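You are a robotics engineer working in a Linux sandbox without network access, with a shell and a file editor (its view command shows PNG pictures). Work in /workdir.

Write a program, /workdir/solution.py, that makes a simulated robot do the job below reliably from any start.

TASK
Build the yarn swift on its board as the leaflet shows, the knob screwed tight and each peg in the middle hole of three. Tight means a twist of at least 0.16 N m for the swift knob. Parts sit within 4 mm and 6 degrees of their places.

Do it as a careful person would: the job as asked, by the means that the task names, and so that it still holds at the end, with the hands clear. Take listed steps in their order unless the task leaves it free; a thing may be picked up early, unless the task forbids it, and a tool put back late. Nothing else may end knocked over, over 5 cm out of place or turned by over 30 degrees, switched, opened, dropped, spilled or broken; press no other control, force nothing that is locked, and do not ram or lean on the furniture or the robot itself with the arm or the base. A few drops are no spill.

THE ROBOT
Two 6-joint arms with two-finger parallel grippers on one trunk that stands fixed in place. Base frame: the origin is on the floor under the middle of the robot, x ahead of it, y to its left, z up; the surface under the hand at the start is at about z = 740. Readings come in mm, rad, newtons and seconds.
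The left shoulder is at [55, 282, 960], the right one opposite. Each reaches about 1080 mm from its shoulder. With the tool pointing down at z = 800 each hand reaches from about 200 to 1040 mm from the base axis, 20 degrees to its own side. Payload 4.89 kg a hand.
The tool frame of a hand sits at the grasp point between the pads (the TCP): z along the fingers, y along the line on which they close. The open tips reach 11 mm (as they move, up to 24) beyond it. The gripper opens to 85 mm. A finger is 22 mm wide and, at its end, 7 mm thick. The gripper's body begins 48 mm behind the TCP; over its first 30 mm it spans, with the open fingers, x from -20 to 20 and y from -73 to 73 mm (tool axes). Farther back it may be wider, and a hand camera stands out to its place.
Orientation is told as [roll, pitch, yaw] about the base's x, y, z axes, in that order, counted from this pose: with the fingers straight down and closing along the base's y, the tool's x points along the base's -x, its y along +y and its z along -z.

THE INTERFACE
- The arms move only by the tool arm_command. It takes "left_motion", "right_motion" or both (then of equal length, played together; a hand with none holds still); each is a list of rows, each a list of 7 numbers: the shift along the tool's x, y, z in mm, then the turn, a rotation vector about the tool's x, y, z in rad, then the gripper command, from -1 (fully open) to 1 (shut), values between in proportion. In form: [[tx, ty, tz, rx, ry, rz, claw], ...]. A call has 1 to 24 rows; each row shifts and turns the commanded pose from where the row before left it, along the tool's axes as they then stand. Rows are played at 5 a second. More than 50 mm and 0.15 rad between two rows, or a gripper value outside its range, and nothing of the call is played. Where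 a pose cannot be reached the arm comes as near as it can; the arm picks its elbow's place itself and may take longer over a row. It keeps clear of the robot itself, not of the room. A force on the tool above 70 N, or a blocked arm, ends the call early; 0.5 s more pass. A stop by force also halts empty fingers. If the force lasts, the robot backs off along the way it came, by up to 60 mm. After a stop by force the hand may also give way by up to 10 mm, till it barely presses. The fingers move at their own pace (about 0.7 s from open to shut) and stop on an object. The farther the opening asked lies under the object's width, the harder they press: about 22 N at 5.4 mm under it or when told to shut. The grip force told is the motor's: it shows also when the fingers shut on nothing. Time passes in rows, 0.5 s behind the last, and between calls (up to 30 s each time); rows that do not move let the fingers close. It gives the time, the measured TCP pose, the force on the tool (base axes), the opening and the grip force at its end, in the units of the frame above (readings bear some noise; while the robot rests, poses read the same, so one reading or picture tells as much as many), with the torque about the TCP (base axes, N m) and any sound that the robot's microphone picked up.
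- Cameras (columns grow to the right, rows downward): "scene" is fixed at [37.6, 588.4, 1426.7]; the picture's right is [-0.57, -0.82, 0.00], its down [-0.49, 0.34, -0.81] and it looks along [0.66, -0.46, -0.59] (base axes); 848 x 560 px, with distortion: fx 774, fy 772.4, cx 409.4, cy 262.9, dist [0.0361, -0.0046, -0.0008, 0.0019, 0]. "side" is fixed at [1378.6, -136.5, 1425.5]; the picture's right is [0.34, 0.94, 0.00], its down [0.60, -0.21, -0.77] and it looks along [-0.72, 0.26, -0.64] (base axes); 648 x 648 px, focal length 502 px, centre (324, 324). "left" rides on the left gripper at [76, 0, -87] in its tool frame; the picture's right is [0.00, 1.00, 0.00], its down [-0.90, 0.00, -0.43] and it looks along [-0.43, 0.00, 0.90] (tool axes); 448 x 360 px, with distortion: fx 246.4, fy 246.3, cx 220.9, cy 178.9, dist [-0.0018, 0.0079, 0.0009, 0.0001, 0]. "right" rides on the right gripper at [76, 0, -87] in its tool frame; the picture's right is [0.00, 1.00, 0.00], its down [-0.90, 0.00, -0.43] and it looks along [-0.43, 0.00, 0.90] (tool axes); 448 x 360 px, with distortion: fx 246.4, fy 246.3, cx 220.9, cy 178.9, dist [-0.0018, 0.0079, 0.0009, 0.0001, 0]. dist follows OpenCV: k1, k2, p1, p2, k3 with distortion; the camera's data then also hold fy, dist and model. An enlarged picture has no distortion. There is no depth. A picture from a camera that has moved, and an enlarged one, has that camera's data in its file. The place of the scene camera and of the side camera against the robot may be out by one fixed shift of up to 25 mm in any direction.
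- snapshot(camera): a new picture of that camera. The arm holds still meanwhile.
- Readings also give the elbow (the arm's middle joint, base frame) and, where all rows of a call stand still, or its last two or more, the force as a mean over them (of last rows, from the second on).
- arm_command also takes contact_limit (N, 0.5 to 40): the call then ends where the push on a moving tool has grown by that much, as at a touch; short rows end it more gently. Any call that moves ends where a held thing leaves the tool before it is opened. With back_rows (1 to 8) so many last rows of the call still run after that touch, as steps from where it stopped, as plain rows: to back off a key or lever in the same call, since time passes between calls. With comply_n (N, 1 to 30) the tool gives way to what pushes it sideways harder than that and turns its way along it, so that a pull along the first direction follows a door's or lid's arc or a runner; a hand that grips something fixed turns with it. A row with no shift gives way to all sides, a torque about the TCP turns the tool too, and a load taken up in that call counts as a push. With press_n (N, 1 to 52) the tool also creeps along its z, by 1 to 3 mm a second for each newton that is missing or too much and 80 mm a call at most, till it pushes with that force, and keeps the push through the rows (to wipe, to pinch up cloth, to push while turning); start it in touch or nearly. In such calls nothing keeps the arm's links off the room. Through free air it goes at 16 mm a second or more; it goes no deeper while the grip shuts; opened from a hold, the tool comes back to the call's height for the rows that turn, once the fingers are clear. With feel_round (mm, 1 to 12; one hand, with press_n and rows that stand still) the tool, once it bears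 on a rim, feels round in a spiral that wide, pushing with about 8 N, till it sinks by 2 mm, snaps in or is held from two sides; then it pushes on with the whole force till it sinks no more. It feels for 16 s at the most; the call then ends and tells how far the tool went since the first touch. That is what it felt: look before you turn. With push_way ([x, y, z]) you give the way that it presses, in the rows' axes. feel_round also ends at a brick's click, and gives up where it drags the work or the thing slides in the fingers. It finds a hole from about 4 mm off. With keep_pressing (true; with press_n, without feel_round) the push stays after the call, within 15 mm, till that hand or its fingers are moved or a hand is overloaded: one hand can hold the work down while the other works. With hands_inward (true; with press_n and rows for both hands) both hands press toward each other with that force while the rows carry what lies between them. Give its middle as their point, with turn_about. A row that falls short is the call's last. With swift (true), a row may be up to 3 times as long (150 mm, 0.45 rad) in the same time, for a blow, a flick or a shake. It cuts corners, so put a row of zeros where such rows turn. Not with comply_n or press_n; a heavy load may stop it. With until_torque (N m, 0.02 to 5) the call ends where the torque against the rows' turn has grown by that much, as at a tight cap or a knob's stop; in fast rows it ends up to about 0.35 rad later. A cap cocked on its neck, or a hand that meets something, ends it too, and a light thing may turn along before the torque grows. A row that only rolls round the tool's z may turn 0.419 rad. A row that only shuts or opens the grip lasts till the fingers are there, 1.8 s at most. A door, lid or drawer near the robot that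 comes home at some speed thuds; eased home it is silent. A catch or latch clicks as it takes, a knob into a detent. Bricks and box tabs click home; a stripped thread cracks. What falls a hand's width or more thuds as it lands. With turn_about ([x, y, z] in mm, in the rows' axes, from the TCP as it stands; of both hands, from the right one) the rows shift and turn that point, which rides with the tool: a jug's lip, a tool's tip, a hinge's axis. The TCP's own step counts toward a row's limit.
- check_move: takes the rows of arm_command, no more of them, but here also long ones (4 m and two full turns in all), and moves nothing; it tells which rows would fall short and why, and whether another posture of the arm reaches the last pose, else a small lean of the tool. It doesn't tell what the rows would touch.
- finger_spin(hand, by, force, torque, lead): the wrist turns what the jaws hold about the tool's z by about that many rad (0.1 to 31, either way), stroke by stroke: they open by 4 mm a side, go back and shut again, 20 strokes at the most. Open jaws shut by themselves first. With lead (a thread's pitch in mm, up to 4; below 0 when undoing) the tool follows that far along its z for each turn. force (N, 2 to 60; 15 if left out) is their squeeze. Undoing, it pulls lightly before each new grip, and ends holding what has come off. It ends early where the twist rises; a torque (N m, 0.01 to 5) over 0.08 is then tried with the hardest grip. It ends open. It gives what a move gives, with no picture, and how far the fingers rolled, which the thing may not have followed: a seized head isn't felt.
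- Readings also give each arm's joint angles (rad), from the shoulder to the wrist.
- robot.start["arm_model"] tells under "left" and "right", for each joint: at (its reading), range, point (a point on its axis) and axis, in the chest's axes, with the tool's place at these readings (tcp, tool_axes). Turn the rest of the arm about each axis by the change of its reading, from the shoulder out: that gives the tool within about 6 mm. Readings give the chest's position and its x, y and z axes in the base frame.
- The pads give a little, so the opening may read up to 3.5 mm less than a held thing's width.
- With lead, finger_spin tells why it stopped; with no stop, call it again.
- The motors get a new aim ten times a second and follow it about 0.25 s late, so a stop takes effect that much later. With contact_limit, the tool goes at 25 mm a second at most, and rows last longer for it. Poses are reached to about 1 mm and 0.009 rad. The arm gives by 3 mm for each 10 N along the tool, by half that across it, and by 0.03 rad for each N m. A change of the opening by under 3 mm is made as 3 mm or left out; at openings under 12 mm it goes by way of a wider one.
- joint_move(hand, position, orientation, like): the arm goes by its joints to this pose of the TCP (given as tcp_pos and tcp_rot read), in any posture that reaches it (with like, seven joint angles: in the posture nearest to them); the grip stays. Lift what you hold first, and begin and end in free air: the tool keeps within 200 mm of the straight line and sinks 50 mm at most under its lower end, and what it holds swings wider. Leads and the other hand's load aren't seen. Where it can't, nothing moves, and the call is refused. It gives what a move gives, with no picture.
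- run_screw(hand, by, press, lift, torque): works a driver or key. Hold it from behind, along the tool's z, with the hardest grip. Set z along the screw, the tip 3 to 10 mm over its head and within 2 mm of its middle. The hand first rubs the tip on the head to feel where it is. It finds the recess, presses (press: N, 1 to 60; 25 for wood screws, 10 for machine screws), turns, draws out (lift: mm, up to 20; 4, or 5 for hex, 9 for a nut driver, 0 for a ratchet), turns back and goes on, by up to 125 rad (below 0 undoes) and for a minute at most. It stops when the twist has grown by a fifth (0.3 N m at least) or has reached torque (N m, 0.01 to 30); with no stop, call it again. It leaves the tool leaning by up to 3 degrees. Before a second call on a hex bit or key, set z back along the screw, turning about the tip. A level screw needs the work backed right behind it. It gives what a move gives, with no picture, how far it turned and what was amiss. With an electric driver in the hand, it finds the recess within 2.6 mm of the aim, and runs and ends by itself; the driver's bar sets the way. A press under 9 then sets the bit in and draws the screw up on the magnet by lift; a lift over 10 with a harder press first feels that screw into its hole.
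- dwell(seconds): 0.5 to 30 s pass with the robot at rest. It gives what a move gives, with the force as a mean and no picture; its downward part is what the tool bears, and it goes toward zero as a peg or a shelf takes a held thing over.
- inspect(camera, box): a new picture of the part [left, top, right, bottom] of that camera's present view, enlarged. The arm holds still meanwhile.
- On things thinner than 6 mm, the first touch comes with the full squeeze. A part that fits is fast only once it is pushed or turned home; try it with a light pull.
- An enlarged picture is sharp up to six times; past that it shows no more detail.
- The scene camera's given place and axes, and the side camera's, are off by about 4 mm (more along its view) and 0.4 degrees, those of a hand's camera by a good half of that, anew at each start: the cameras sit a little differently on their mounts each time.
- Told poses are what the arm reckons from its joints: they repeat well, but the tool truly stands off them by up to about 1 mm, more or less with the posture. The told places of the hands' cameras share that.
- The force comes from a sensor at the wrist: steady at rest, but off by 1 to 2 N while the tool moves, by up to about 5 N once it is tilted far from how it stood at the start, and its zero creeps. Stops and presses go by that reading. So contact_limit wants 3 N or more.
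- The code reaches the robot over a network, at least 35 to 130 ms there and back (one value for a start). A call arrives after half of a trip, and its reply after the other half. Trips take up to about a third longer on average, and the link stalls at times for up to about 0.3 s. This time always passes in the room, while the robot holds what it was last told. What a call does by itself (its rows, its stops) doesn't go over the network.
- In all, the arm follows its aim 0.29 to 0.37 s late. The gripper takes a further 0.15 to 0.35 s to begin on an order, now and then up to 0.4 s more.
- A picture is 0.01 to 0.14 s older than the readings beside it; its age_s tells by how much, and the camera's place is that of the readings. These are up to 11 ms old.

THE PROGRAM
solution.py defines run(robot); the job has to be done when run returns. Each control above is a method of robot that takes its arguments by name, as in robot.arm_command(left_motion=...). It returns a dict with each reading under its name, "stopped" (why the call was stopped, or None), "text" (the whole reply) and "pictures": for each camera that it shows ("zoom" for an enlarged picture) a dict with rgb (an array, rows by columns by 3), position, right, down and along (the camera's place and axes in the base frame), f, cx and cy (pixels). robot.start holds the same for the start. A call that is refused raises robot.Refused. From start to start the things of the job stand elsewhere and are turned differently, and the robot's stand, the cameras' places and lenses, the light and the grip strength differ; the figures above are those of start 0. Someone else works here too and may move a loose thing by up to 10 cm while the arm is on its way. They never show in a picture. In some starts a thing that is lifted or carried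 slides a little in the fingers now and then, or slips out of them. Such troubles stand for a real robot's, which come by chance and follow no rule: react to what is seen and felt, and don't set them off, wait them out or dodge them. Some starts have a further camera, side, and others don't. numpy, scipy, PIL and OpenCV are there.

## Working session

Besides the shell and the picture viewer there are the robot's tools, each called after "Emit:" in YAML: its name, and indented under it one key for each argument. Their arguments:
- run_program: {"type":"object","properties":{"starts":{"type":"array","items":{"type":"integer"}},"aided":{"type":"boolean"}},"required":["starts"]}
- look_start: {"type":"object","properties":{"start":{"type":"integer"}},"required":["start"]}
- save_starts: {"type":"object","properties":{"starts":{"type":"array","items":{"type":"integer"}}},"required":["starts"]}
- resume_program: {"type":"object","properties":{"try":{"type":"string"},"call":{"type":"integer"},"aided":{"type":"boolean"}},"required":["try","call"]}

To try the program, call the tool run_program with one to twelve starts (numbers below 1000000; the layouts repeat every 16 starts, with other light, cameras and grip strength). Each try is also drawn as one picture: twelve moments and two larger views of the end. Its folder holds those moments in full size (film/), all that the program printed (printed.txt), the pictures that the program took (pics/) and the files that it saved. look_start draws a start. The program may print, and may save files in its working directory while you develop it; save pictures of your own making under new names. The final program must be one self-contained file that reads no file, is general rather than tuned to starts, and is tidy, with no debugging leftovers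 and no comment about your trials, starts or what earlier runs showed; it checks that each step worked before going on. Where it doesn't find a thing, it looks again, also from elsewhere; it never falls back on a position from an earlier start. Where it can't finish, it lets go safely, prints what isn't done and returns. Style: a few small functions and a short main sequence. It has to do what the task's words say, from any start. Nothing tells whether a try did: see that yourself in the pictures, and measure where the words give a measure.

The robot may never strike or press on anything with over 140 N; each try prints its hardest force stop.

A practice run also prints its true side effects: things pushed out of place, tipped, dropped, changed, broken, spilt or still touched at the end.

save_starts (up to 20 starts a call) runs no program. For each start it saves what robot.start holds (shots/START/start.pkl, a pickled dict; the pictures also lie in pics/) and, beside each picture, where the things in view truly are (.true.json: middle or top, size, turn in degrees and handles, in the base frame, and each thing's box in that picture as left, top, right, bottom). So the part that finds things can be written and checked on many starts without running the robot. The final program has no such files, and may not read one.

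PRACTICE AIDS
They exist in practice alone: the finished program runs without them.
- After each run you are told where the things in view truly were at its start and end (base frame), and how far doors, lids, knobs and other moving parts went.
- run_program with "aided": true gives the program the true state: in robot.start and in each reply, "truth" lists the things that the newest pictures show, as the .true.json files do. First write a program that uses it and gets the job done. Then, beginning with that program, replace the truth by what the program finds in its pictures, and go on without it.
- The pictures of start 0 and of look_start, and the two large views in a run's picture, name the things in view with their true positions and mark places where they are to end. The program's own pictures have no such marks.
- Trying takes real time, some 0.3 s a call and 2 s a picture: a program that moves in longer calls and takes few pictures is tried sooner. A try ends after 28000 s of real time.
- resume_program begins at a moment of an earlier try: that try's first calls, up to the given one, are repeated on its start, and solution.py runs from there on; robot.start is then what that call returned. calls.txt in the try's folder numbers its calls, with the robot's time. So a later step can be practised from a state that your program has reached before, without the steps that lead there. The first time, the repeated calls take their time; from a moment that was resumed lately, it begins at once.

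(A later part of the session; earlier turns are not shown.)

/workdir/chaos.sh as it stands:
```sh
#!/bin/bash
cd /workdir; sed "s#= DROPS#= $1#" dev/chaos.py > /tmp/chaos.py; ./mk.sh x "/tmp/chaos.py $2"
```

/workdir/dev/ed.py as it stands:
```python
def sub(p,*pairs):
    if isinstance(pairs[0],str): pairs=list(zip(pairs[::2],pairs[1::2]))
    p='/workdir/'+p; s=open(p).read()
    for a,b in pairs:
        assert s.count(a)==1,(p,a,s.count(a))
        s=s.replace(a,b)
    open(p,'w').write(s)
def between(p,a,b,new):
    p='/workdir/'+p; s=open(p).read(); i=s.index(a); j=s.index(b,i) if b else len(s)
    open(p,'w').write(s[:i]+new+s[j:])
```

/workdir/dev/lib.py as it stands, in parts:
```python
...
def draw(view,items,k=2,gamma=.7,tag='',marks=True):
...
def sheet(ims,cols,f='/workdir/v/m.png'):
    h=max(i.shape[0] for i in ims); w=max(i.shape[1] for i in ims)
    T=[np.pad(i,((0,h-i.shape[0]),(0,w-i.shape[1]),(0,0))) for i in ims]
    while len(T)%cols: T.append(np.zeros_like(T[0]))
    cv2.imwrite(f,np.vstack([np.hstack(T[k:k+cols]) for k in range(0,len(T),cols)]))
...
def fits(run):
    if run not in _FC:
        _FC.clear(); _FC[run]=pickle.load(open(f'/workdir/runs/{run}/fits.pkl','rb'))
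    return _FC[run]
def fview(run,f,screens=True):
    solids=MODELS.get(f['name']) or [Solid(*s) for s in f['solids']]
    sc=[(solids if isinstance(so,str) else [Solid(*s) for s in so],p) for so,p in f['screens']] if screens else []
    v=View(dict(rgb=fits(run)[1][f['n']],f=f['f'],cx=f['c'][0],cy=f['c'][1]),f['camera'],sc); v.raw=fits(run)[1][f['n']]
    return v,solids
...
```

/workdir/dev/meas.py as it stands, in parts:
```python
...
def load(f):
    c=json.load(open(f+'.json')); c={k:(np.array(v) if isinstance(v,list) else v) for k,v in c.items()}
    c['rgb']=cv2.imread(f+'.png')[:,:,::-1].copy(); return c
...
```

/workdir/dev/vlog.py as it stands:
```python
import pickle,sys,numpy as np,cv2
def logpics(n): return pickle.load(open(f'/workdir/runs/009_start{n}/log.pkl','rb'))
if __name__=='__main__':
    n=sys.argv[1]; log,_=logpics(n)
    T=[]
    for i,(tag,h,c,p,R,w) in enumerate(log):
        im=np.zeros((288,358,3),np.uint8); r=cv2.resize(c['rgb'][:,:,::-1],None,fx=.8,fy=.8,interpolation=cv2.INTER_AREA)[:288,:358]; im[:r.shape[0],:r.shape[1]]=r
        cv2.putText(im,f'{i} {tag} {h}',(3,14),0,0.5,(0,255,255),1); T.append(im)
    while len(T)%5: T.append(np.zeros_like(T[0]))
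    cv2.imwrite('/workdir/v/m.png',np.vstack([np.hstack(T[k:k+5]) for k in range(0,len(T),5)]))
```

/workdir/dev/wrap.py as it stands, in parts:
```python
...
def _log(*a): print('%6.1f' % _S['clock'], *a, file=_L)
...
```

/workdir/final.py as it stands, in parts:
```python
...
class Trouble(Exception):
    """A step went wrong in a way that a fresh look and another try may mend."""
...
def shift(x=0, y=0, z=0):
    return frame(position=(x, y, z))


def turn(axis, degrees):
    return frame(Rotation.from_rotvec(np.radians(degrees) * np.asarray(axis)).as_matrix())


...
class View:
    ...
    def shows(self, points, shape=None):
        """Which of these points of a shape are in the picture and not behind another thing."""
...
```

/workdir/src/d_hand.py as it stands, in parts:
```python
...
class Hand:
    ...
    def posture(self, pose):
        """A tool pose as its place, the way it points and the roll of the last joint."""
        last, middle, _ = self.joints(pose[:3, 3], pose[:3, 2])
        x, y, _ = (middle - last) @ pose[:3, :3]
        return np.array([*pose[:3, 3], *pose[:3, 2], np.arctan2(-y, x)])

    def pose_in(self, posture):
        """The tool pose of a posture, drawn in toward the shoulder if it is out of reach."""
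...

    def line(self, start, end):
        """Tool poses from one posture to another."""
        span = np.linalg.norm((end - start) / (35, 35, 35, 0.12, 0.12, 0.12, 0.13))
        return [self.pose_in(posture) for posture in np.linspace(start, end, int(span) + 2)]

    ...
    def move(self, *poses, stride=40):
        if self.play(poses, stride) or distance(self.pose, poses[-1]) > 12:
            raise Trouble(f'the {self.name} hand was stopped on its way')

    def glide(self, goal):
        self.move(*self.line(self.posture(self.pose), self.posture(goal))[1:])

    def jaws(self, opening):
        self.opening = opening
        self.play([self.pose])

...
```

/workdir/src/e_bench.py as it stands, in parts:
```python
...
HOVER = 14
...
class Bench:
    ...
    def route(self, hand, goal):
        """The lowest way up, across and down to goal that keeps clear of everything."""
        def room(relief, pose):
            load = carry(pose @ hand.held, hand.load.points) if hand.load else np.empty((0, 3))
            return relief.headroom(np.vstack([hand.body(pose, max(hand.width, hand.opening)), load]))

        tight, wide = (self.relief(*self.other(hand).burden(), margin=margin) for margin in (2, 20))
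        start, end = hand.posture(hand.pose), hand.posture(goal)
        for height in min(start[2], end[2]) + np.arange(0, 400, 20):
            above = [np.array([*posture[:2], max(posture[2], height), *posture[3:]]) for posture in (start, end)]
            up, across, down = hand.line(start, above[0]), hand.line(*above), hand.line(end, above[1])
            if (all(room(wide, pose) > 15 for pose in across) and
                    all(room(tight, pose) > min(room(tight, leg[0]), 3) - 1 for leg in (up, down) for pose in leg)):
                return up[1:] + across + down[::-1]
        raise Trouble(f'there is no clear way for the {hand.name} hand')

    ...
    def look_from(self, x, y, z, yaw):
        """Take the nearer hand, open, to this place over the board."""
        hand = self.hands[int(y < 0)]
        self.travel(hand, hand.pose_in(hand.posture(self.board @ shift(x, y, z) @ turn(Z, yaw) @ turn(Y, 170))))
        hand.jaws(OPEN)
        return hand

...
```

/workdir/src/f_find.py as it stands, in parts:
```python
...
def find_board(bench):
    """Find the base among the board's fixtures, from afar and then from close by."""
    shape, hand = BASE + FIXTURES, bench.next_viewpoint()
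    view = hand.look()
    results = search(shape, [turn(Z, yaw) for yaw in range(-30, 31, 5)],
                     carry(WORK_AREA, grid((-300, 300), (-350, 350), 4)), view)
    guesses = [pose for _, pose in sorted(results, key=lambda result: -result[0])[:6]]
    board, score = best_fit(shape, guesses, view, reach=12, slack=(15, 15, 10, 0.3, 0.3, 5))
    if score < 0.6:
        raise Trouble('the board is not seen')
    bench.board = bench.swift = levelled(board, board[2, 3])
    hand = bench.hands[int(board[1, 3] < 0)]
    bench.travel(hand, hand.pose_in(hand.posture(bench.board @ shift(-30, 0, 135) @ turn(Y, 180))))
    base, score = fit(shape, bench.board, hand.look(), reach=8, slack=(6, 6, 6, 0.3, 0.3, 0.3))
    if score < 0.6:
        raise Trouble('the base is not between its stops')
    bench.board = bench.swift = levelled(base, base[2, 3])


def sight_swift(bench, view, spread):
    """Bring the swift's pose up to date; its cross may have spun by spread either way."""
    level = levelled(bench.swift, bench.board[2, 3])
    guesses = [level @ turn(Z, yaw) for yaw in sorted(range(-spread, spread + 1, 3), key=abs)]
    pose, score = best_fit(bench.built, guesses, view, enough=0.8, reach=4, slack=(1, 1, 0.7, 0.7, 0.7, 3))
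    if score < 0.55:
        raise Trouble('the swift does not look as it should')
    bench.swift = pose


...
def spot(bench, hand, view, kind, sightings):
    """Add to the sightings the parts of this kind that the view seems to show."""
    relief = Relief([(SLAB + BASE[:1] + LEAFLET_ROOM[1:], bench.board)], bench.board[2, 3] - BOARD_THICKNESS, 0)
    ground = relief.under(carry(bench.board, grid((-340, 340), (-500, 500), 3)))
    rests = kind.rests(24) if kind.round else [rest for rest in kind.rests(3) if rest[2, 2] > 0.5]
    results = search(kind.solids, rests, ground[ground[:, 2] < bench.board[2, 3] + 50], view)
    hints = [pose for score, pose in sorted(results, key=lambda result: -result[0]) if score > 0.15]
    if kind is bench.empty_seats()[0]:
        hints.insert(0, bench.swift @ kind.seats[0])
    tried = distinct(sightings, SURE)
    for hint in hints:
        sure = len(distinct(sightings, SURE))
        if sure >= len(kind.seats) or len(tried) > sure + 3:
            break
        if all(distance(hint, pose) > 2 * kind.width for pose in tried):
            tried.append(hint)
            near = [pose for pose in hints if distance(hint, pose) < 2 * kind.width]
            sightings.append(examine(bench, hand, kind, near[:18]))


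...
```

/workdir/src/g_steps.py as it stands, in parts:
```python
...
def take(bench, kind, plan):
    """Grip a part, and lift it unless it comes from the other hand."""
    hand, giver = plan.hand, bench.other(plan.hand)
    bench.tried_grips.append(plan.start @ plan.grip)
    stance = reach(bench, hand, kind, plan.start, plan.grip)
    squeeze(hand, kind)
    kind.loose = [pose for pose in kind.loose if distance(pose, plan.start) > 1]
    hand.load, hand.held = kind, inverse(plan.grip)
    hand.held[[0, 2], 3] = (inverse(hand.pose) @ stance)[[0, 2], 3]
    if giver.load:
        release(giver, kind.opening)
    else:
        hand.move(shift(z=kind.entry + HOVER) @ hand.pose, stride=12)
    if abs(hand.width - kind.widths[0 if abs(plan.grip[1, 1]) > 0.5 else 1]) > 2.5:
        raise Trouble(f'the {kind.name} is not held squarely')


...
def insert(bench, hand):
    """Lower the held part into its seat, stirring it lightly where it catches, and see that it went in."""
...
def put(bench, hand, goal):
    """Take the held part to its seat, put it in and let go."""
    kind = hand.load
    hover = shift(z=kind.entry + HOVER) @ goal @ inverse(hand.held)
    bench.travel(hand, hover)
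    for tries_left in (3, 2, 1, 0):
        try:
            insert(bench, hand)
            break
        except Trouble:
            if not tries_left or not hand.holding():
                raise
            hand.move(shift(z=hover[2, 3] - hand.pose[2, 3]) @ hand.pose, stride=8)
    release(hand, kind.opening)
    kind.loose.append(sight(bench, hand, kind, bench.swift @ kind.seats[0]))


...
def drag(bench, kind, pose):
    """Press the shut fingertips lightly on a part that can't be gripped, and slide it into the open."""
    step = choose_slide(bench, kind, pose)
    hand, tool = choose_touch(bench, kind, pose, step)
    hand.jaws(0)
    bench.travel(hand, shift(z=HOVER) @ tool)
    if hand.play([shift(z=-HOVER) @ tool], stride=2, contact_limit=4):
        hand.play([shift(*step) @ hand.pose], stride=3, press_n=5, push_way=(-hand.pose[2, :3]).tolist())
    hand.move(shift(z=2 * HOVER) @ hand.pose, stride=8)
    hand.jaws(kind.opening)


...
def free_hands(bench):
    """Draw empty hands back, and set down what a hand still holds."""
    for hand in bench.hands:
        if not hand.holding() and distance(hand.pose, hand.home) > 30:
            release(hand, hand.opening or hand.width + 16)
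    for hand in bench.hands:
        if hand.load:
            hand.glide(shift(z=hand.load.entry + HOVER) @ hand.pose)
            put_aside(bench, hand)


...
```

```bash
cd /workdir && ./summ.py 022 5
```

```text
022_start96 L0 t=668.7 Fmax 2 | l-0 l-0 l-0 r-65 r-45 [left lean 0 330] l-15 l-0 r-0 r-0 | tw 0.04 0.30(8) | min base 0.74 wash 0.82 pale 0.85 dark 0.91 knob 0.86 peg 0.84
   178.3 stop in line_up left z818.6 F0.9
   211.5 take knob: right hand out of reach, approached as far as the arm can: row 1 (row 1: joint 3 at its end (1 is at the shoul
   211.5 ! take the right hand was stopped on its way
   225.4 stop in set_down right z778.7 F0.8
022_start98 L2 t=786.0 Fmax 3 | l-5 l-10 l-0 r-135 r-45 [left lean 15 156] l-45 l-0 r-10 r-10 r-0 | tw 0.05 0.28(17) | min base 0.68 wash 0.70 pale 0.89 dark 0.87 knob 0.83 peg 0.19
   124.5 stop in line_up left z831.1 F2.0
   677.6 ! take the peg is not where it should be
022_start99 L3 t=671.0 Fmax 2 | l-0 l-0 l-0 l-0 l-5 r-0 [left lean 0 330] l-5 l-0 r-0 r-0 | tw 0.02 0.27(8) | min base 0.77 wash 0.88 pale 0.84 dark 0.67 knob 0.02 peg 0.86
   72.4 stop in put left z872.3 F0.7
   72.4 ! put the left hand was stopped on its way
   237.6 ! take the knob is not where it should be
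022_start100 L4 t=559.3 Fmax 2 | l-0 l-0 l-0 r-15 [left lean 0 330] l-25 l-0 r-0 r-0 | tw 0.03 0.28(8) | min base 0.73 wash 0.74 pale 0.87 dark 0.86 knob 0.82 peg 0.89
   149.5 stop in line_up left z819.4 F1.0
022_start101 L5 t=534.9 Fmax 3 | l-0 l-0 l-0 r-5 [left lean 0 330] l-35 l-0 r-0 r-0 | tw 0.04 0.31(8) | min base 0.70 wash 0.73 pale 0.85 dark 0.92 knob 0.86 peg 0.80
   135.8 stop in line_up left z829.3 F0.8
   140.7 stop in line_up left z820.8 F0.6
022_start104 L8 t=532.6 Fmax 4 | l-0 l-0 l-0 r-25 [left lean 0 330] l-25 l-0 r-5 r-0 | tw 0.03 0.27(8) | min base 0.77 wash 0.80 pale 0.76 dark 0.59 knob 0.82 peg 0.86
   133.5 stop in line_up left z818.7 F1.4
022_start105 L9 t=538.2 Fmax 2 | l-0 l-0 l-0 r-5 [left lean 0 330] l-15 l-0 r-0 r-0 | tw 0.03 0.26(8) | min base 0.69 wash 0.73 pale 0.90 dark 0.86 knob 0.83 peg 0.89
   141.8 stop in line_up left z818.4 F1.4
022_start106 L10 t=622.6 Fmax 3 | r-0 r-0 r-0 r-0 [right lean 0 330] r-15 r-15 l-0 r-0 l-0 | tw 0.04 0.30(8) | min base 0.74 wash 0.79 pale 0.93 dark 0.97 knob 0.75 peg 0.84
   413.3 stop in take peg z874.0 F1.6
   413.3 ! take the right hand was stopped on its way
022_start107 L11 t=579.9 Fmax 4 | l-0 l-0 l-0 l150 l15 [left lean 0 330] l-5 l-0 r-0 r-0 | tw 0.03 0.27(7) | min base 0.70 wash 0.73 pale 0.86 dark 0.87 knob 0.77 peg 0.86
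   136.9 stop in line_up left z820.5 F0.7
022_start108 L12 t=748.9 Fmax 2 | l-0 r-0 r-0 r-0 l-0 r-0 [right lean 0 330] r-10 l-0 r-0 l-0 | tw 0.02 0.28(8) | min base 0.74 wash 0.70 pale 0.91 dark 0.95 knob 0.82 peg 0.83
   112.6 stop in take pale arm z823.2 F1.3
   112.6 ! take the right hand was stopped on its way
   224.0 stop in put right z934.4 F0.9
   224.0 put right: heard: thud'
   224.0 ! put the right hand was stopped on its way
022_start110 L14 t=665.6 Fmax 3 | l-0 r-0 r-0 r-90 r-45 [right lean 0 330] r-25 l-0 r-0 l-0 | tw 0.03 0.28(8) | min base 0.70 wash 0.73 pale 0.92 dark 0.96 knob 0.78 peg 0.84
   154.3 stop in line_up right z819.5 F1.7
022_start111 L15 t=577.9 Fmax 4 | l-0 l-0 l-0 r-15 [left lean 0 330] l-35 l-0 r-0 r-0 r-0 | tw 0.04 0.27(8) | min base 0.71 wash 0.86 pale 0.88 dark 0.90 knob 0.80 peg 0.85
   500.6 stop in take peg z875.3 F1.0
   500.6 ! take the right hand was stopped on its way
```

```bash
cd /workdir && awk '$1>180 && $1<226' runs/022_start96/log.txt | cut -c1-330 | grep -v "^ *[0-9.]* > " | head -14; echo; grep "fit#.*peg" runs/022_start98/log.txt | awk '$1<50 || ($1>670 && $1<700)' | cut -c1-170;  grep "plan" runs/022_start98/log.txt | tail -3 | cut -c1-170; echo; grep "fit#.*dark 0.[56]" runs/022_start104/log.txt runs/022_start99/log.txt | cut -c1-200
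```

```text
 181.2    cmd l 11  [710.6, 10.0, 818.2] w 27.9 f [0.3, -0.2, -1.3] mz 0.0 q4 1.25 q7 0.39  
 183.0    cmd l 5 {'contact_limit': 5} [710.6, 10.1, 810.5] w 27.9 f [0.2, -0.3, -0.9] mz 0.0 q4 1.25 q7 0.39  
 183.0   fit#51 dark 0.96 [755.4  10.2 793.6] tilt 0.4 hd 0.2 moved [0.  0.1 1. ] err [0.4 0.2 0.6] true tilt 0 yaw 0.0
 183.0   fit#51 base 0.97 [754.8  10.5 751.9] tilt 0.1 hd 0.1 moved [-0.  -0.1  0.2] err [-0.2  0.5  0.4] true tilt 0 yaw -90.0 pale [(-90.0, 0)]
 184.7    cmd l 2  [710.5, 10.1, 810.5] w 41.1 f [0.2, -0.1, 0.6] mz 0.0 q4 1.25 q7 0.39  
 186.1    cmd l 3  [709.6, 10.6, 855.8] w 41.1 f [0.4, -0.3, -0.3] mz 0.0 q4 1.23 q7 0.39  
 186.1   fit#52 dark 0.96 [755.3  10.1 793.3] tilt 0.1 hd 0.1 moved [ 0.5 -0.5  0.4] err [0.3 0.1 0.3] true tilt 0 yaw 0.0
 186.1 SAVED 106 [0, 0, 0, 1, 4]
 186.1   plan right cost 12.6 inlean -65 grip [-9.5  0.   9.4] from [ 941.9 -202.7  753.9] tilt 65.7 hd 3.5 to [ 615.7 -140.6  766. ] tilt 66.0 hd 0.3
 194.3    cmd r 2  [448.6, -419.7, 1097.5] w 44.4 f [-0.2, 0.3, -0.6] mz -0.01 q4 1.94 q7 -0.35  
 199.5    cmd l 22  [448.5, 419.2, 1099.3] w 41.1 f [0.4, -0.2, -0.3] mz 0.0 q4 1.94 q7 -0.35  
 204.8    cmd r 23  [947.5, -202.3, 811.5] w 44.4 f [0.0, 0.6, -0.5] mz 0.0 q4 0.22 q7 0.03  
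 204.8   fit#53 knob 0.86 [ 943.4 -201.7  754.4] tilt 68.2 hd 3.8 moved [1.5 1.  0.5] err [-0.6  0.3 -0.6] true tilt 66 yaw 121.0
 206.1    cmd r 2  [941.3, -201.7, 797.5] w 44.4 f [0.3, 0.3, -0.2] mz -0.01 q4 0.13 q7 0.04  

  25.7   fit#11 peg 0.96 [ 835.1 -209.7  796.2] tilt 0.4 hd 0.5 moved [1.2 0.2 0. ] err [ 0.1  0.3 -0.8] true tilt 0 yaw -90.0
  25.7   fit#12 peg 0.96 [ 905.4 -209.7  796.1] tilt 0.1 hd 1.1 moved [-0.5  0.3 -0.1] err [ 0.4  0.3 -0.9] true tilt 0 yaw -90.0
  25.7   fit#13 peg 0.98 [905.5 332.3 796. ] tilt 2.2 hd 0.0 moved [ 1.1 -0.6 -0.1] err [ 0.5  2.3 -1. ] true tilt 0 yaw -90.0
  25.7   fit#14 peg 0.57 [927.2 369.  773.5] tilt 105.9 hd -34.4 moved [ 1.7  3.1 12.6] err [ 22.2  39.  -23.5] true tilt 0 yaw -90.0
  25.7   fit#15 peg 0.43 [ 916.2 -212.1  761. ] tilt 87.9 hd 71.7 moved [1.3 1.  0.1] err [ 11.2  -2.1 -36. ] true tilt 0 yaw -90.0
  25.7   fit#16 peg 0.29 [ 834.4 -213.5  760.9] tilt 89.5 hd 72.1 moved [-14.4   2.3   0. ] err [ -0.6  -3.5 -36.1] true tilt 0 yaw -90.0
  25.7   fit#17 peg 0.54 [920.3 358.2 760.9] tilt 90.0 hd 148.3 moved [ 0.9 -1.7  0. ] err [ 15.3  28.2 -36.1] true tilt 0 yaw -90.0
 677.6   fit#87 peg 0.19 [ 830.5 -219.4  786.9] tilt 2.8 hd 19.3 moved [-1.6  8.5  0. ] err [ -4.5  -9.4 -10.1] true tilt 0 yaw -90.0
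 693.9   fit#89 peg 0.00 [907.2 -90.8 832.5] tilt 1.2 hd -89.9 moved [ 0. -0.  0.] err [  2.2 119.2  35.5] true tilt 0 yaw -90.0
 693.9   fit#90 peg 0.00 [957.4 243.1 749.2] tilt 76.0 hd 117.0 moved [ -9.8  -5.7 -11.7] err [ 53.4  33.1 -79.8] true tilt 0 yaw -99.0
 693.9   fit#91 peg 0.13 [923.7 206.7 760.9] tilt 88.6 hd -23.7 moved [-4.3 -0.2 -0. ] err [ 19.7  -3.3 -68.1] true tilt 0 yaw -99.0
 693.9   fit#92 peg 0.00 [1104.    43.4  748.9] tilt 89.0 hd -72.1 moved [ 2.4  2.  -0. ] err [ 47.  -16.6 -80.1] true tilt 0 yaw -104.0
 665.6   plan right cost 5.9 inlean -10 grip [-2.   0.  48.1] from [ 832.1 -228.   786.9] tilt 1.7 hd 19.3 to [908.4 -90.7 829.8] tilt 0.3 hd 14.9
 708.7   plan right cost 6.1 inlean -10 grip [-2.   0.  48.1] from [ 905.5 -210.2  795.9] tilt 0.2 hd 7.8 to [907.  -89.4 830.8] tilt 0.8 hd 21.5
 735.6   plan right cost 5.6 inlean -0 grip [-0.   0.  48.2] from [ 835.5 -210.2  795.9] tilt 0.5 hd -57.1 to [756.9  56.7 830. ] tilt 0.5 hd 23.4

runs/022_start104/log.txt: 116.6   fit#34 dark 0.59 [674.2 109.8 761. ] tilt 0.0 hd -90.1 moved [-0.6  2.6  0.1] err [-0.8 -0.2  0. ] true tilt 0 yaw -90.0
runs/022_start99/log.txt:  83.1   fit#27 dark 0.61 [575.2 109.2 761. ] tilt 0.1 hd 89.9 moved [ -1.2 -40.4  -0. ] err [ 0.2 -0.8 -0. ] true tilt 0 yaw -90.0
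runs/022_start99/log.txt: 210.4   fit#57 dark 0.67 [575.6 109.5 761.2] tilt 0.4 hd -90.1 moved [1.5 0.5 0.1] err [ 0.6 -0.5  0.2] true tilt 0 yaw -90.0
```

```bash
cd /workdir && awk '$1>205 && $1<214' runs/022_start96/log.txt | cut -c1-360 | head -8; echo; grep "fit#.*peg" runs/022_start98/log.txt | awk '$1>50 && $1<400' | cut -c1-170; cd dev; python - <<'E'
from lib import *
ims=[]
for run,n in (('022_start104',34),('022_start99',57)):
    F=[f for f in fits(run)[0] if f['n']==n][-1]
    v,s=fview(run,F); ims.append(draw(v,[(s,F['pose'])],k=1.4,tag=run+' %.2f'%F['score']))
sheet(ims,2)
E
```

```text
 206.1    cmd r 2  [941.3, -201.7, 797.5] w 44.4 f [0.3, 0.3, -0.2] mz -0.01 q4 0.13 q7 0.04  
 208.6    cmd r 8 {'contact_limit': 6} [946.4, -202.4, 766.2] w 44.4 f [-0.3, 0.5, -1.0] mz 0.01 q4 0.02 q7 0.04  
 210.5    cmd r 2  [946.4, -202.4, 766.3] w 31.2 f [-0.2, 0.2, -0.9] mz 0.0 q4 0.02 q7 0.04  
 211.5    cmd r 3  [946.4, -202.4, 766.3] w 31.2 f [-0.4, 0.5, -0.7] mz 0.01 q4 0.02 q7 0.04  ['right hand out of reach, approached as far as the arm can: row 1 (row 1: joint 3 at its end (1 is at the shoulder); short by 9.0 mm and 0.0 rad)']
 211.5 ! take the right hand was stopped on its way
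 211.5 ! install the right hand was stopped on its way
 211.5 > free_hands
 212.6    cmd l 2  [448.6, 419.1, 1099.4] w 41.1 f [0.5, 0.0, -0.2] mz 0.01 q4 1.94 q7 -0.35  

  55.7   fit#19 peg 0.84 [835.9 331.2 796.4] tilt 0.2 hd 0.5 moved [0.5 1.  0.2] err [ 0.9  1.2 -0.6] true tilt 0 yaw -90.0
  55.7   fit#20 peg 0.26 [899.4 337.7 760.9] tilt 87.0 hd -70.9 moved [-5.   7.7  0. ] err [ -5.6   7.7 -36.1] true tilt 0 yaw -90.0
  55.7   fit#21 peg 0.37 [837.4 336.6 760.9] tilt 86.8 hd 70.8 moved [ 2.1  3.4 -0. ] err [  2.4   6.6 -36.1] true tilt 0 yaw -90.0
  65.8   fit#23 peg 0.94 [833.8 328.7 796.3] tilt 0.7 hd -0.3 moved [ 1.4 -1.5  0.1] err [-1.2 -1.3 -0.7] true tilt 0 yaw -90.0
 215.5   fit#48 peg 0.90 [833.9 328.9 796.1] tilt 0.1 hd 0.4 moved [ 1.5 -1.2 -0. ] err [-1.1 -1.1 -0.9] true tilt 0 yaw -90.0
 215.5   fit#49 peg 0.92 [904.1 328.8 796.4] tilt 0.1 hd -0.4 moved [-0.3 -1.2  0.2] err [-0.9 -1.2 -0.6] true tilt 0 yaw -90.0
 215.5   fit#50 peg 0.50 [ 833.9 -296.4  748.9] tilt 91.0 hd -177.3 moved [ 0.3 27.4 -0. ] err [ -1.1 -86.4 -48.1] true tilt 0 yaw -90.0
 215.5   fit#51 peg 0.48 [ 914.2 -296.2  748.9] tilt 90.6 hd -172.2 moved [-3.4 33.9  0. ] err [  9.2 -86.2 -48.1] true tilt 0 yaw -90.0
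 215.5   fit#52 peg 0.91 [ 832.1 -228.   786.9] tilt 1.7 hd -2.3 moved [  1.2 -18.1  -9.3] err [ -2.9 -18.  -10.1] true tilt 0 yaw -90.0
 215.5   fit#53 peg 0.95 [ 901.8 -212.9  796.2] tilt 0.4 hd 2.2 moved [ 1.9 -8.9  0.1] err [-3.2 -2.9 -0.8] true tilt 0 yaw -90.0
```

View /workdir/v/m.png

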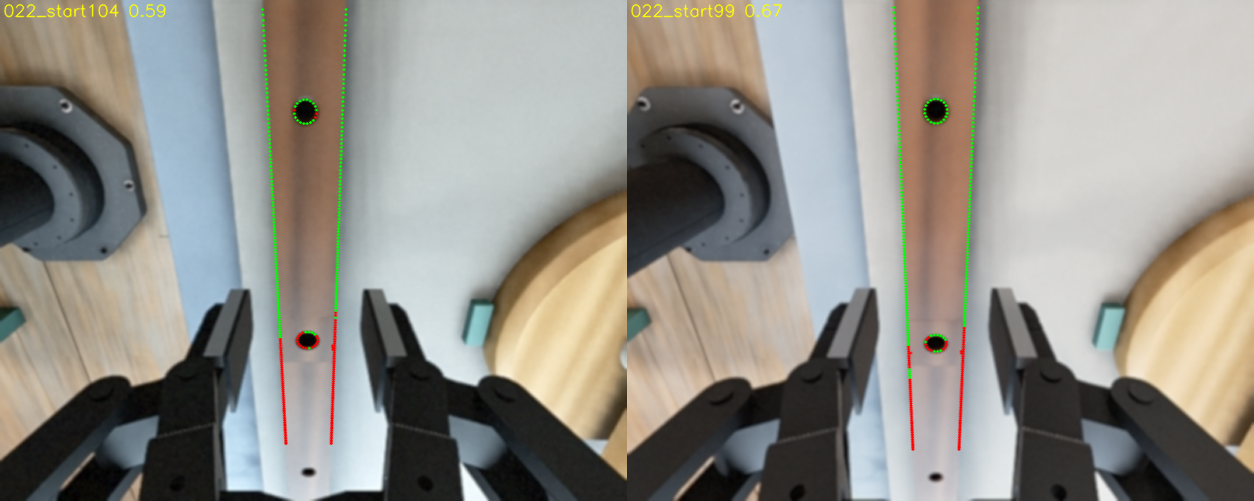

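```bash
cd /workdir && python - <<'E'
import sys; sys.path.insert(0,'dev')
from ed import *
sub('src/f_find.py','''    if score < 0.55:
        raise Trouble(f'the {kind.name} is not where''','''    if score < 0.45:
        raise Trouble(f'the {kind.name} is not where''',
'hand.pose_in(hand.posture(bench.board @ shift(-30, 0, 135) @ turn(Y, 180)))','bench.board @ shift(-30, 0, 135) @ turn(Y, 180)',
'''    hints = [pose for score, pose in sorted(results, key=lambda result: -result[0]) if score > 0.15]
''','''    hints = [pose for pose in kind.loose if view.shows(pose[None, :3, 3]).all()]
    hints += [pose for score, pose in sorted(results, key=lambda result: -result[0]) if score > 0.15]
''')
sub('src/e_bench.py','hand.pose_in(hand.posture(self.board @ shift(x, y, z) @ turn(Z, yaw) @ turn(Y, 170)))','self.board @ shift(x, y, z) @ turn(Z, yaw) @ turn(Y, 170)',
'''        start, end = hand.posture(hand.pose), hand.posture(goal)
''','''        start, end = hand.posture(hand.pose), hand.posture(hand.within_reach(goal))
''')
sub('src/d_hand.py','''    def line(self, start, end):''','''    def within_reach(self, pose):
        return self.pose_in(self.posture(pose))

    def line(self, start, end):''','''    def jaws(self, opening):''','''    def lift(self, height):
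        self.move(self.within_reach(shift(z=height) @ self.pose), stride=12)

    def jaws(self, opening):''')
sub('src/g_steps.py','hand.move(shift(z=kind.entry + HOVER) @ hand.pose, stride=12)','hand.lift(kind.entry + HOVER)',
'hand.move(shift(z=hover[2, 3] - hand.pose[2, 3]) @ hand.pose, stride=8)','hand.lift(hover[2, 3] - hand.pose[2, 3])',
'hand.move(shift(z=2 * HOVER) @ hand.pose, stride=8)','hand.lift(2 * HOVER)',
'hand.glide(shift(z=hand.load.entry + HOVER) @ hand.pose)','hand.lift(hand.load.entry + HOVER)')
E
./chaos.sh "{'washer':2,'knob':3,'until':'peg','range':(0,1),'seed':4,'patience':2}"; cat > /tmp/skipwind.py <<'E'
_tighten0 = tighten
def tighten(bench, kind):
    _log('! knob seated'); raise KeyboardInterrupt
E
./chaos.sh "{'washer':3,'knob':4,'until':'peg','range':(0,1),'seed':4,'patience':2}" /tmp/skipwind.py; cp /tmp/skipwind.py dev/skipwind.py
```

```text
1308 final.py
1308 final.py
```

Emit:
run_program:
  starts: [3,4,5,10,13,15]
  aided: true

```text
start 3: the program ran to its end; ended at 1313 s after 768 calls; force stops 0; side effects: none; picture: runs/023_start3/film.png
truly, at the start (base frame, mm): bearing washer middle [735.0, 324.0, 757.0], turned -76.0 degrees; pale swift arm middle [635.0, 110.0, 761.0], turned -90.0 degrees; dark swift arm middle [575.0, 110.0, 761.0], turned -90.0 degrees; swift peg middle [685.0, 380.0, 797.0], turned -90.0 degrees; swift peg middle [755.0, 380.0, 797.0], turned -90.0 degrees; swift peg middle [685.0, -160.0, 797.0], turned -90.0 degrees; swift peg middle [755.0, -160.0, 797.0], turned -90.0 degrees; swift knob middle [830.0, -69.0, 768.0], turned 38.0 degrees; orange t-shirt middle [681.0, 728.0, 772.0], its own corners (two of the hem, then the upper outer ends) [[686.0, 649.0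, 741.0], [677.0, 721.0, 741.0], [779.0, 777.0, 741.0], [604.0, 673.0, 741.0]], the middle of its top edge [703.0, 812.0, 745.0], 20% lying open
truly, at the end (base frame, mm): bearing washer middle [754.0, 110.0, 779.0], turned 35.0 degrees; pale swift arm middle [754.0, 110.0, 793.0], turned -90.0 degrees; dark swift arm middle [754.0, 110.0, 793.0], turned 0.0 degrees; swift peg middle [685.0, 380.0, 797.0], turned -90.0 degrees; swift peg middle [755.0, 380.0, 797.0], turned -90.0 degrees; swift peg middle [685.0, -160.0, 797.0], turned -90.0 degrees; swift peg middle [755.0, -160.0, 797.0], turned -90.0 degrees; swift knob middle [762.0, -89.0, 768.0], turned -122.0 degrees
Not done: knob, peg, peg, peg, peg
clock 1313 real 1594 pics 432

start 4: the program ran to its end; ended at 670 s after 432 calls; force stops 0; side effects: none; picture: runs/023_start4/film.png
truly, at the start (base frame, mm): bearing washer middle [909.0, 325.0, 757.0], turned -80.0 degrees; pale swift arm middle [735.0, 110.0, 761.0], turned -90.0 degrees; dark swift arm middle [675.0, 110.0, 761.0], turned -90.0 degrees; swift peg middle [785.0, 380.0, 797.0], turned -90.0 degrees; swift peg middle [855.0, 380.0, 797.0], turned -90.0 degrees; swift peg middle [785.0, -160.0, 797.0], turned -90.0 degrees; swift peg middle [855.0, -160.0, 797.0], turned -90.0 degrees; swift knob middle [920.0, -40.0, 768.0], turned -90.0 degrees; swift board middle [805.0, 110.0, 755.0], turned -90.0 degrees; swift base middle [855.0, 110.0, 783.0], turned -90.0 degrees
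truly, at the end (base frame, mm): bearing washer middle [1098.0, 113.0, 745.0], turned 66.0 degrees; pale swift arm middle [735.0, 110.0, 761.0], turned -90.0 degrees; dark swift arm middle [675.0, 110.0, 761.0], turned -90.0 degrees; swift peg middle [785.0, 380.0, 797.0], turned -90.0 degrees; swift peg middle [855.0, 380.0, 797.0], turned -90.0 degrees; swift peg middle [785.0, -160.0, 797.0], turned -90.0 degrees; swift peg middle [855.0, -160.0, 797.0], turned -90.0 degrees; swift knob middle [920.0, -40.0, 768.0], turned -90.0 degrees
Not done: washer, pale arm, dark arm, knob, peg, peg, peg, peg
clock 670 real 758 pics 252

start 5: the program ran to its end; ended at 1426 s after 865 calls; force stops 0; side effects: none; picture: runs/023_start5/film.png
truly, at the start (base frame, mm): bearing washer middle [796.0, 209.0, 757.0], turned 100.0 degrees; pale swift arm middle [735.0, 10.0, 761.0], turned -90.0 degrees; dark swift arm middle [675.0, 10.0, 761.0], turned -90.0 degrees; swift peg middle [785.0, 280.0, 797.0], turned -90.0 degrees; swift peg middle [855.0, 280.0, 797.0], turned -90.0 degrees; swift peg middle [785.0, -260.0, 797.0], turned -90.0 degrees; swift peg middle [855.0, -260.0, 797.0], turned -90.0 degrees; swift knob middle [957.0, -269.0, 768.0], turned 87.0 degrees; orange t-shirt middle [781.0, 628.0, 772.0], its own corners (two of the hem, then the upper outer ends) [[786.0, 549.0, 741.0], [777.0, 621.0, 741.0], [879.0, 677.0, 741.0], [704.0, 573.0, 741.0]], the middle of its top edge [803.0, 712.0, 745.0], 20% lying open
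truly, at the end (base frame, mm): bearing washer middle [854.0, 10.0, 779.0], turned 151.0 degrees; pale swift arm middle [855.0, 11.0, 793.0], turned -88.0 degrees; dark swift arm middle [855.0, 11.0, 793.0], turned 2.0 degrees; swift peg middle [785.0, 280.0, 797.0], turned -90.0 degrees; swift peg middle [855.0, 280.0, 797.0], turned -90.0 degrees; swift peg middle [785.0, -260.0, 797.0], turned -90.0 degrees; swift peg middle [855.0, -260.0, 797.0], turned -90.0 degrees; swift knob middle [873.0, -131.0, 766.0], turned -52.0 degrees
Not done: knob, peg, peg, peg, peg
clock 1426 real 1745 pics 508

start 10: the program ran to its end; ended at 1256 s after 720 calls; force stops 0; side effects: swift knob on the floor; picture: runs/023_start10/film.png
truly, at the start (base frame, mm): bearing washer middle [761.0, 53.0, 757.0], turned 121.0 degrees; pale swift arm middle [685.0, -90.0, 761.0], turned -90.0 degrees; dark swift arm middle [625.0, -90.0, 761.0], turned -90.0 degrees; swift peg middle [735.0, 180.0, 797.0], turned -90.0 degrees; swift peg middle [805.0, 180.0, 797.0], turned -90.0 degrees; swift peg middle [735.0, -360.0, 797.0], turned -90.0 degrees; swift peg middle [805.0, -360.0, 797.0], turned -90.0 degrees; swift knob middle [873.0, -311.0, 768.0], turned -168.0 degrees; swift board middle [755.0, -90.0, 755.0], turned -90.0 degrees; swift base middle [805.0, -90.0, 783.0], turned -90.0 degrees
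truly, at the end (base frame, mm): bearing washer middle [805.0, -90.0, 779.0], turned 50.0 degrees; pale swift arm middle [805.0, -90.0, 793.0], turned -90.0 degrees; dark swift arm middle [805.0, -91.0, 793.0], turned 180.0 degrees; swift peg middle [735.0, 180.0, 797.0], turned -90.0 degrees; swift peg middle [805.0, 180.0, 797.0], turned -90.0 degrees; swift peg middle [735.0, -360.0, 797.0], turned -90.0 degrees; swift peg middle [805.0, -360.0, 797.0], turned -90.0 degrees; swift knob middle [-774.0, -1075.0, 16.0], turned 52.0 degrees; orange t-shirt middle [731.0, 528.0, 772.0], its own corners (two of the hem, then the upper outer ends) [[735.0, 449.0, 741.0], [727.0, 521.0, 741.0], [829.0, 577.0, 741.0], [654.0, 473.0, 741.0]], the middle of its top edge [753.0, 612.0, 745.0], 20% lying open
Not done: knob, peg, peg, peg, peg
clock 1256 real 1603 pics 398

start 13: the program ran to its end; ended at 2492 s after 1447 calls; force stops 0; side effects: none; picture: runs/023_start13/film.png
truly, at the start (base frame, mm): bearing washer middle [724.0, 94.0, 757.0], turned -38.0 degrees; pale swift arm middle [585.0, -40.0, 761.0], turned -90.0 degrees; dark swift arm middle [525.0, -40.0, 761.0], turned -90.0 degrees; swift peg middle [635.0, 230.0, 797.0], turned -90.0 degrees; swift peg middle [705.0, 230.0, 797.0], turned -90.0 degrees; swift peg middle [635.0, -310.0, 797.0], turned -90.0 degrees; swift peg middle [705.0, -310.0, 797.0], turned -90.0 degrees; swift knob middle [807.0, -180.0, 768.0], turned -34.0 degrees; swift board middle [655.0, -40.0, 755.0], turned -90.0 degrees; swift base middle [705.0, -40.0, 783.0], turned -90.0 degrees; orange t-shirt middle [631.0, 578.0, 772.0], its own corners (two of the hem, then the upper outer ends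) [[636.0, 499.0, 741.0], [627.0, 571.0, 741.0], [729.0, 627.0, 741.0], [554.0, 523.0, 741.0]], the middle of its top edge [653.0, 662.0, 745.0], 20% lying open; leaflet middle [1029.0, 217.0, 873.0], turned -103.0 degrees
truly, at the end (base frame, mm): bearing washer middle [704.0, -40.0, 779.0], turned 41.0 degrees; pale swift arm middle [705.0, -41.0, 793.0], turned -91.0 degrees; dark swift arm middle [705.0, -40.0, 793.0], turned 179.0 degrees; swift peg middle [635.0, 230.0, 797.0], turned -90.0 degrees; swift peg middle [705.0, 230.0, 797.0], turned -90.0 degrees; swift peg middle [635.0, -310.0, 797.0], turned -90.0 degrees; swift peg middle [705.0, -310.0, 797.0], turned -90.0 degrees; swift knob middle [159.0, 81.0, 62.0], turned -77.0 degrees; orange t-shirt middle [631.0, 578.0, 772.0], its own corners (two of the hem, then the upper outer ends) [[636.0, 499.0, 741.0], [627.0, 571.0, 741.0], [729.0, 627.0, 741.0], [554.0, 523.0, 741.0]], the middle of its top edge [653.0, 662.0, 745.0], 20% lying open
Not done: knob, peg, peg, peg, peg
clock 2492 real 3209 pics 840

start 15: the program ran to its end; ended at 1615 s after 899 calls; force stops 0; side effects: none; picture: runs/023_start15/film.png
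truly, at the start (base frame, mm): bearing washer middle [873.0, 259.0, 757.0], turned -41.0 degrees; pale swift arm middle [735.0, 60.0, 761.0], turned -90.0 degrees; dark swift arm middle [675.0, 60.0, 761.0], turned -90.0 degrees; swift peg middle [785.0, 330.0, 797.0], turned -90.0 degrees; swift peg middle [855.0, 330.0, 797.0], turned -90.0 degrees; swift peg middle [785.0, -210.0, 797.0], turned -90.0 degrees; swift peg middle [855.0, -210.0, 797.0], turned -90.0 degrees; swift knob middle [960.0, -103.0, 768.0], turned 47.0 degrees; swift board middle [805.0, 60.0, 755.0], turned -90.0 degrees
truly, at the end (base frame, mm): bearing washer middle [855.0, 60.0, 779.0], turned -112.0 degrees; pale swift arm middle [855.0, 60.0, 793.0], turned -90.0 degrees; dark swift arm middle [855.0, 60.0, 793.0], turned 0.0 degrees; swift peg middle [785.0, 330.0, 797.0], turned -90.0 degrees; swift peg middle [855.0, 330.0, 797.0], turned -90.0 degrees; swift peg middle [785.0, -210.0, 797.0], turned -90.0 degrees; swift peg middle [855.0, -210.0, 797.0], turned -90.0 degrees; swift knob middle [939.0, 245.0, 768.0], turned -16.0 degrees
Not done: knob, peg, peg, peg, peg
clock 1614 real 1848 pics 437
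```

```bash
cd /workdir && python dev/drops.py 023
```

```text
023_start3 
  91 washer at [-20 213 89] > [-17 213 5]/0/-67 | l0 
  155 washer at [-16 214 80] > [-17 213 5]/0/-69 | l-5 
  221 washer at [-14 177 99] > [-16 194 5]/0/-70 | l0 put | l0 put | l0 put | l-5 
  408 knob at [ 64 -148 114] > [ 70 -163 16]/0/37 | r0 
  482 knob at [ -2 -1 113] > [ 11 -26 66]/0/38 | l0 
  550 knob at [ 18 -27 93] > [ 8 -199 16]/90/-122 | 732 !no knob is seen | 935 !no knob is seen drag | 1294 !no knob is seen | GAVE UP 
023_start4 
  72 washer at [20 77 99] > [ 27 109 5]/0/-108 | l0 
  135 washer at [ 6 25 99] > [20 43 27]/0/-63 | l0 
  231 washer at [ 0 0 92] > [244 4 -7]/180/66 | 373 !no washer is seen | 522 !no washer is seen | 655 !no washer is seen | GAVE UP 
023_start5 
  79 washer at [-48 164 100] > [-53 174 5]/0/89 | l0 
  162 washer at [-4 13 99] > [ 4 39 27]/0/133 | l0 
  281 washer at [ 1 13 102] > [ 0 47 27]/180/-151 | l0 put | r0 put | l0 put | r-5 
  473 knob at [ 5 -15 113] > [ 5 -17 66]/0/111 drag | r-45 
  601 knob at [ -2 -333 140] > [-105 -354 4]/90/118 drag | r-45 
  814 knob at [ -80 -231 138] > [ 18 -141 14]/67/-52 drag | 864 !the knob lies where no hand can get at it | 1056 !no knob is seen | 1219 !no knob is seen | 1408 !no knob is seen | GAVE UP 
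023_start10 
  72 washer at [-35 114 100] > [-40 134 5]/0/125 | r0 
  145 washer at [-29 98 100] > [-31 106 5]/0/141 | r0 
  225 washer at [-20 68 100] > [-27 170 5]/180/53 | r0 put [324 stopped in row 12 (right hand): the held thing left the tool; the comm] | 338 !the washer did not go in | r0 put | r0 put | r0 
  473 knob at [ 40 -126 113] > [ 41 -135 16]/0/-162 | r0 
  534 knob at [-0 1 93] > [ -4 -14 66]/0/-167 | r0 
  686 knob at [ -2 -8 101] > [-1578 -985 -736]/90/52 | 872 !no knob is seen | 1066 !no knob is seen | 1239 !no knob is seen | GAVE UP 
023_start13 | 61 !the jaws missed the washer | l0 
  128 washer at [-17 193 99] > [-11 204 4]/0/-49 | l0 
  207 washer at [-11 203 70] > [ -7 203 4]/0/-45 | l0 
  288 washer at [-0 0 99] > [-50 104 4]/180/24 | l0 put | r0 put | r0 put | r0 
  466 knob at [ 1 0 113] > [147 -73 3]/90/68 drag drag drag | r90 set_down | r-45 
  706 knob at [-65 -70 110] > [-72 -62 15]/180/136 | r135 set_down | l-35 
  809 knob at [-24 22 110] > [-545 122 -691]/90/-77 drag | r-45 | 1183 !the knob is not where it should be | r0 | 1374 !the knob is not where it should be drag drag drag | 1933 !the knob lies where no hand can get at it | 2112 !no knob is seen | 2296 !no knob is seen | 2474 !no knob is seen | GAVE UP 
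023_start15 
  72 washer at [ 15 159 99] > [ 17 175 5]/0/-39 | l0 
  179 washer at [ 0 0 82] > [ 4 51 27]/180/-8 | l0 
  256 washer at [ 2 17 101] > [ 4 128 5]/0/-51 | l0 put | l0 put | l0 put | r-15 
  453 knob at [ 90 -136 94] > [ 93 -144 16]/0/40 | r-15 
  522 knob at [ 63 -95 95] > [ 55 -86 16]/0/25 drag drag drag drag | r-25 
  791 knob at [ 13 -14 107] > [ 44 183 16]/180/-16 drag drag drag drag drag | 1072 !the knob is not in its place drag drag drag drag drag | 1316 !the knob is not in its place drag drag drag drag drag | 1599 !the knob is not in its place | GAVE UP 
```

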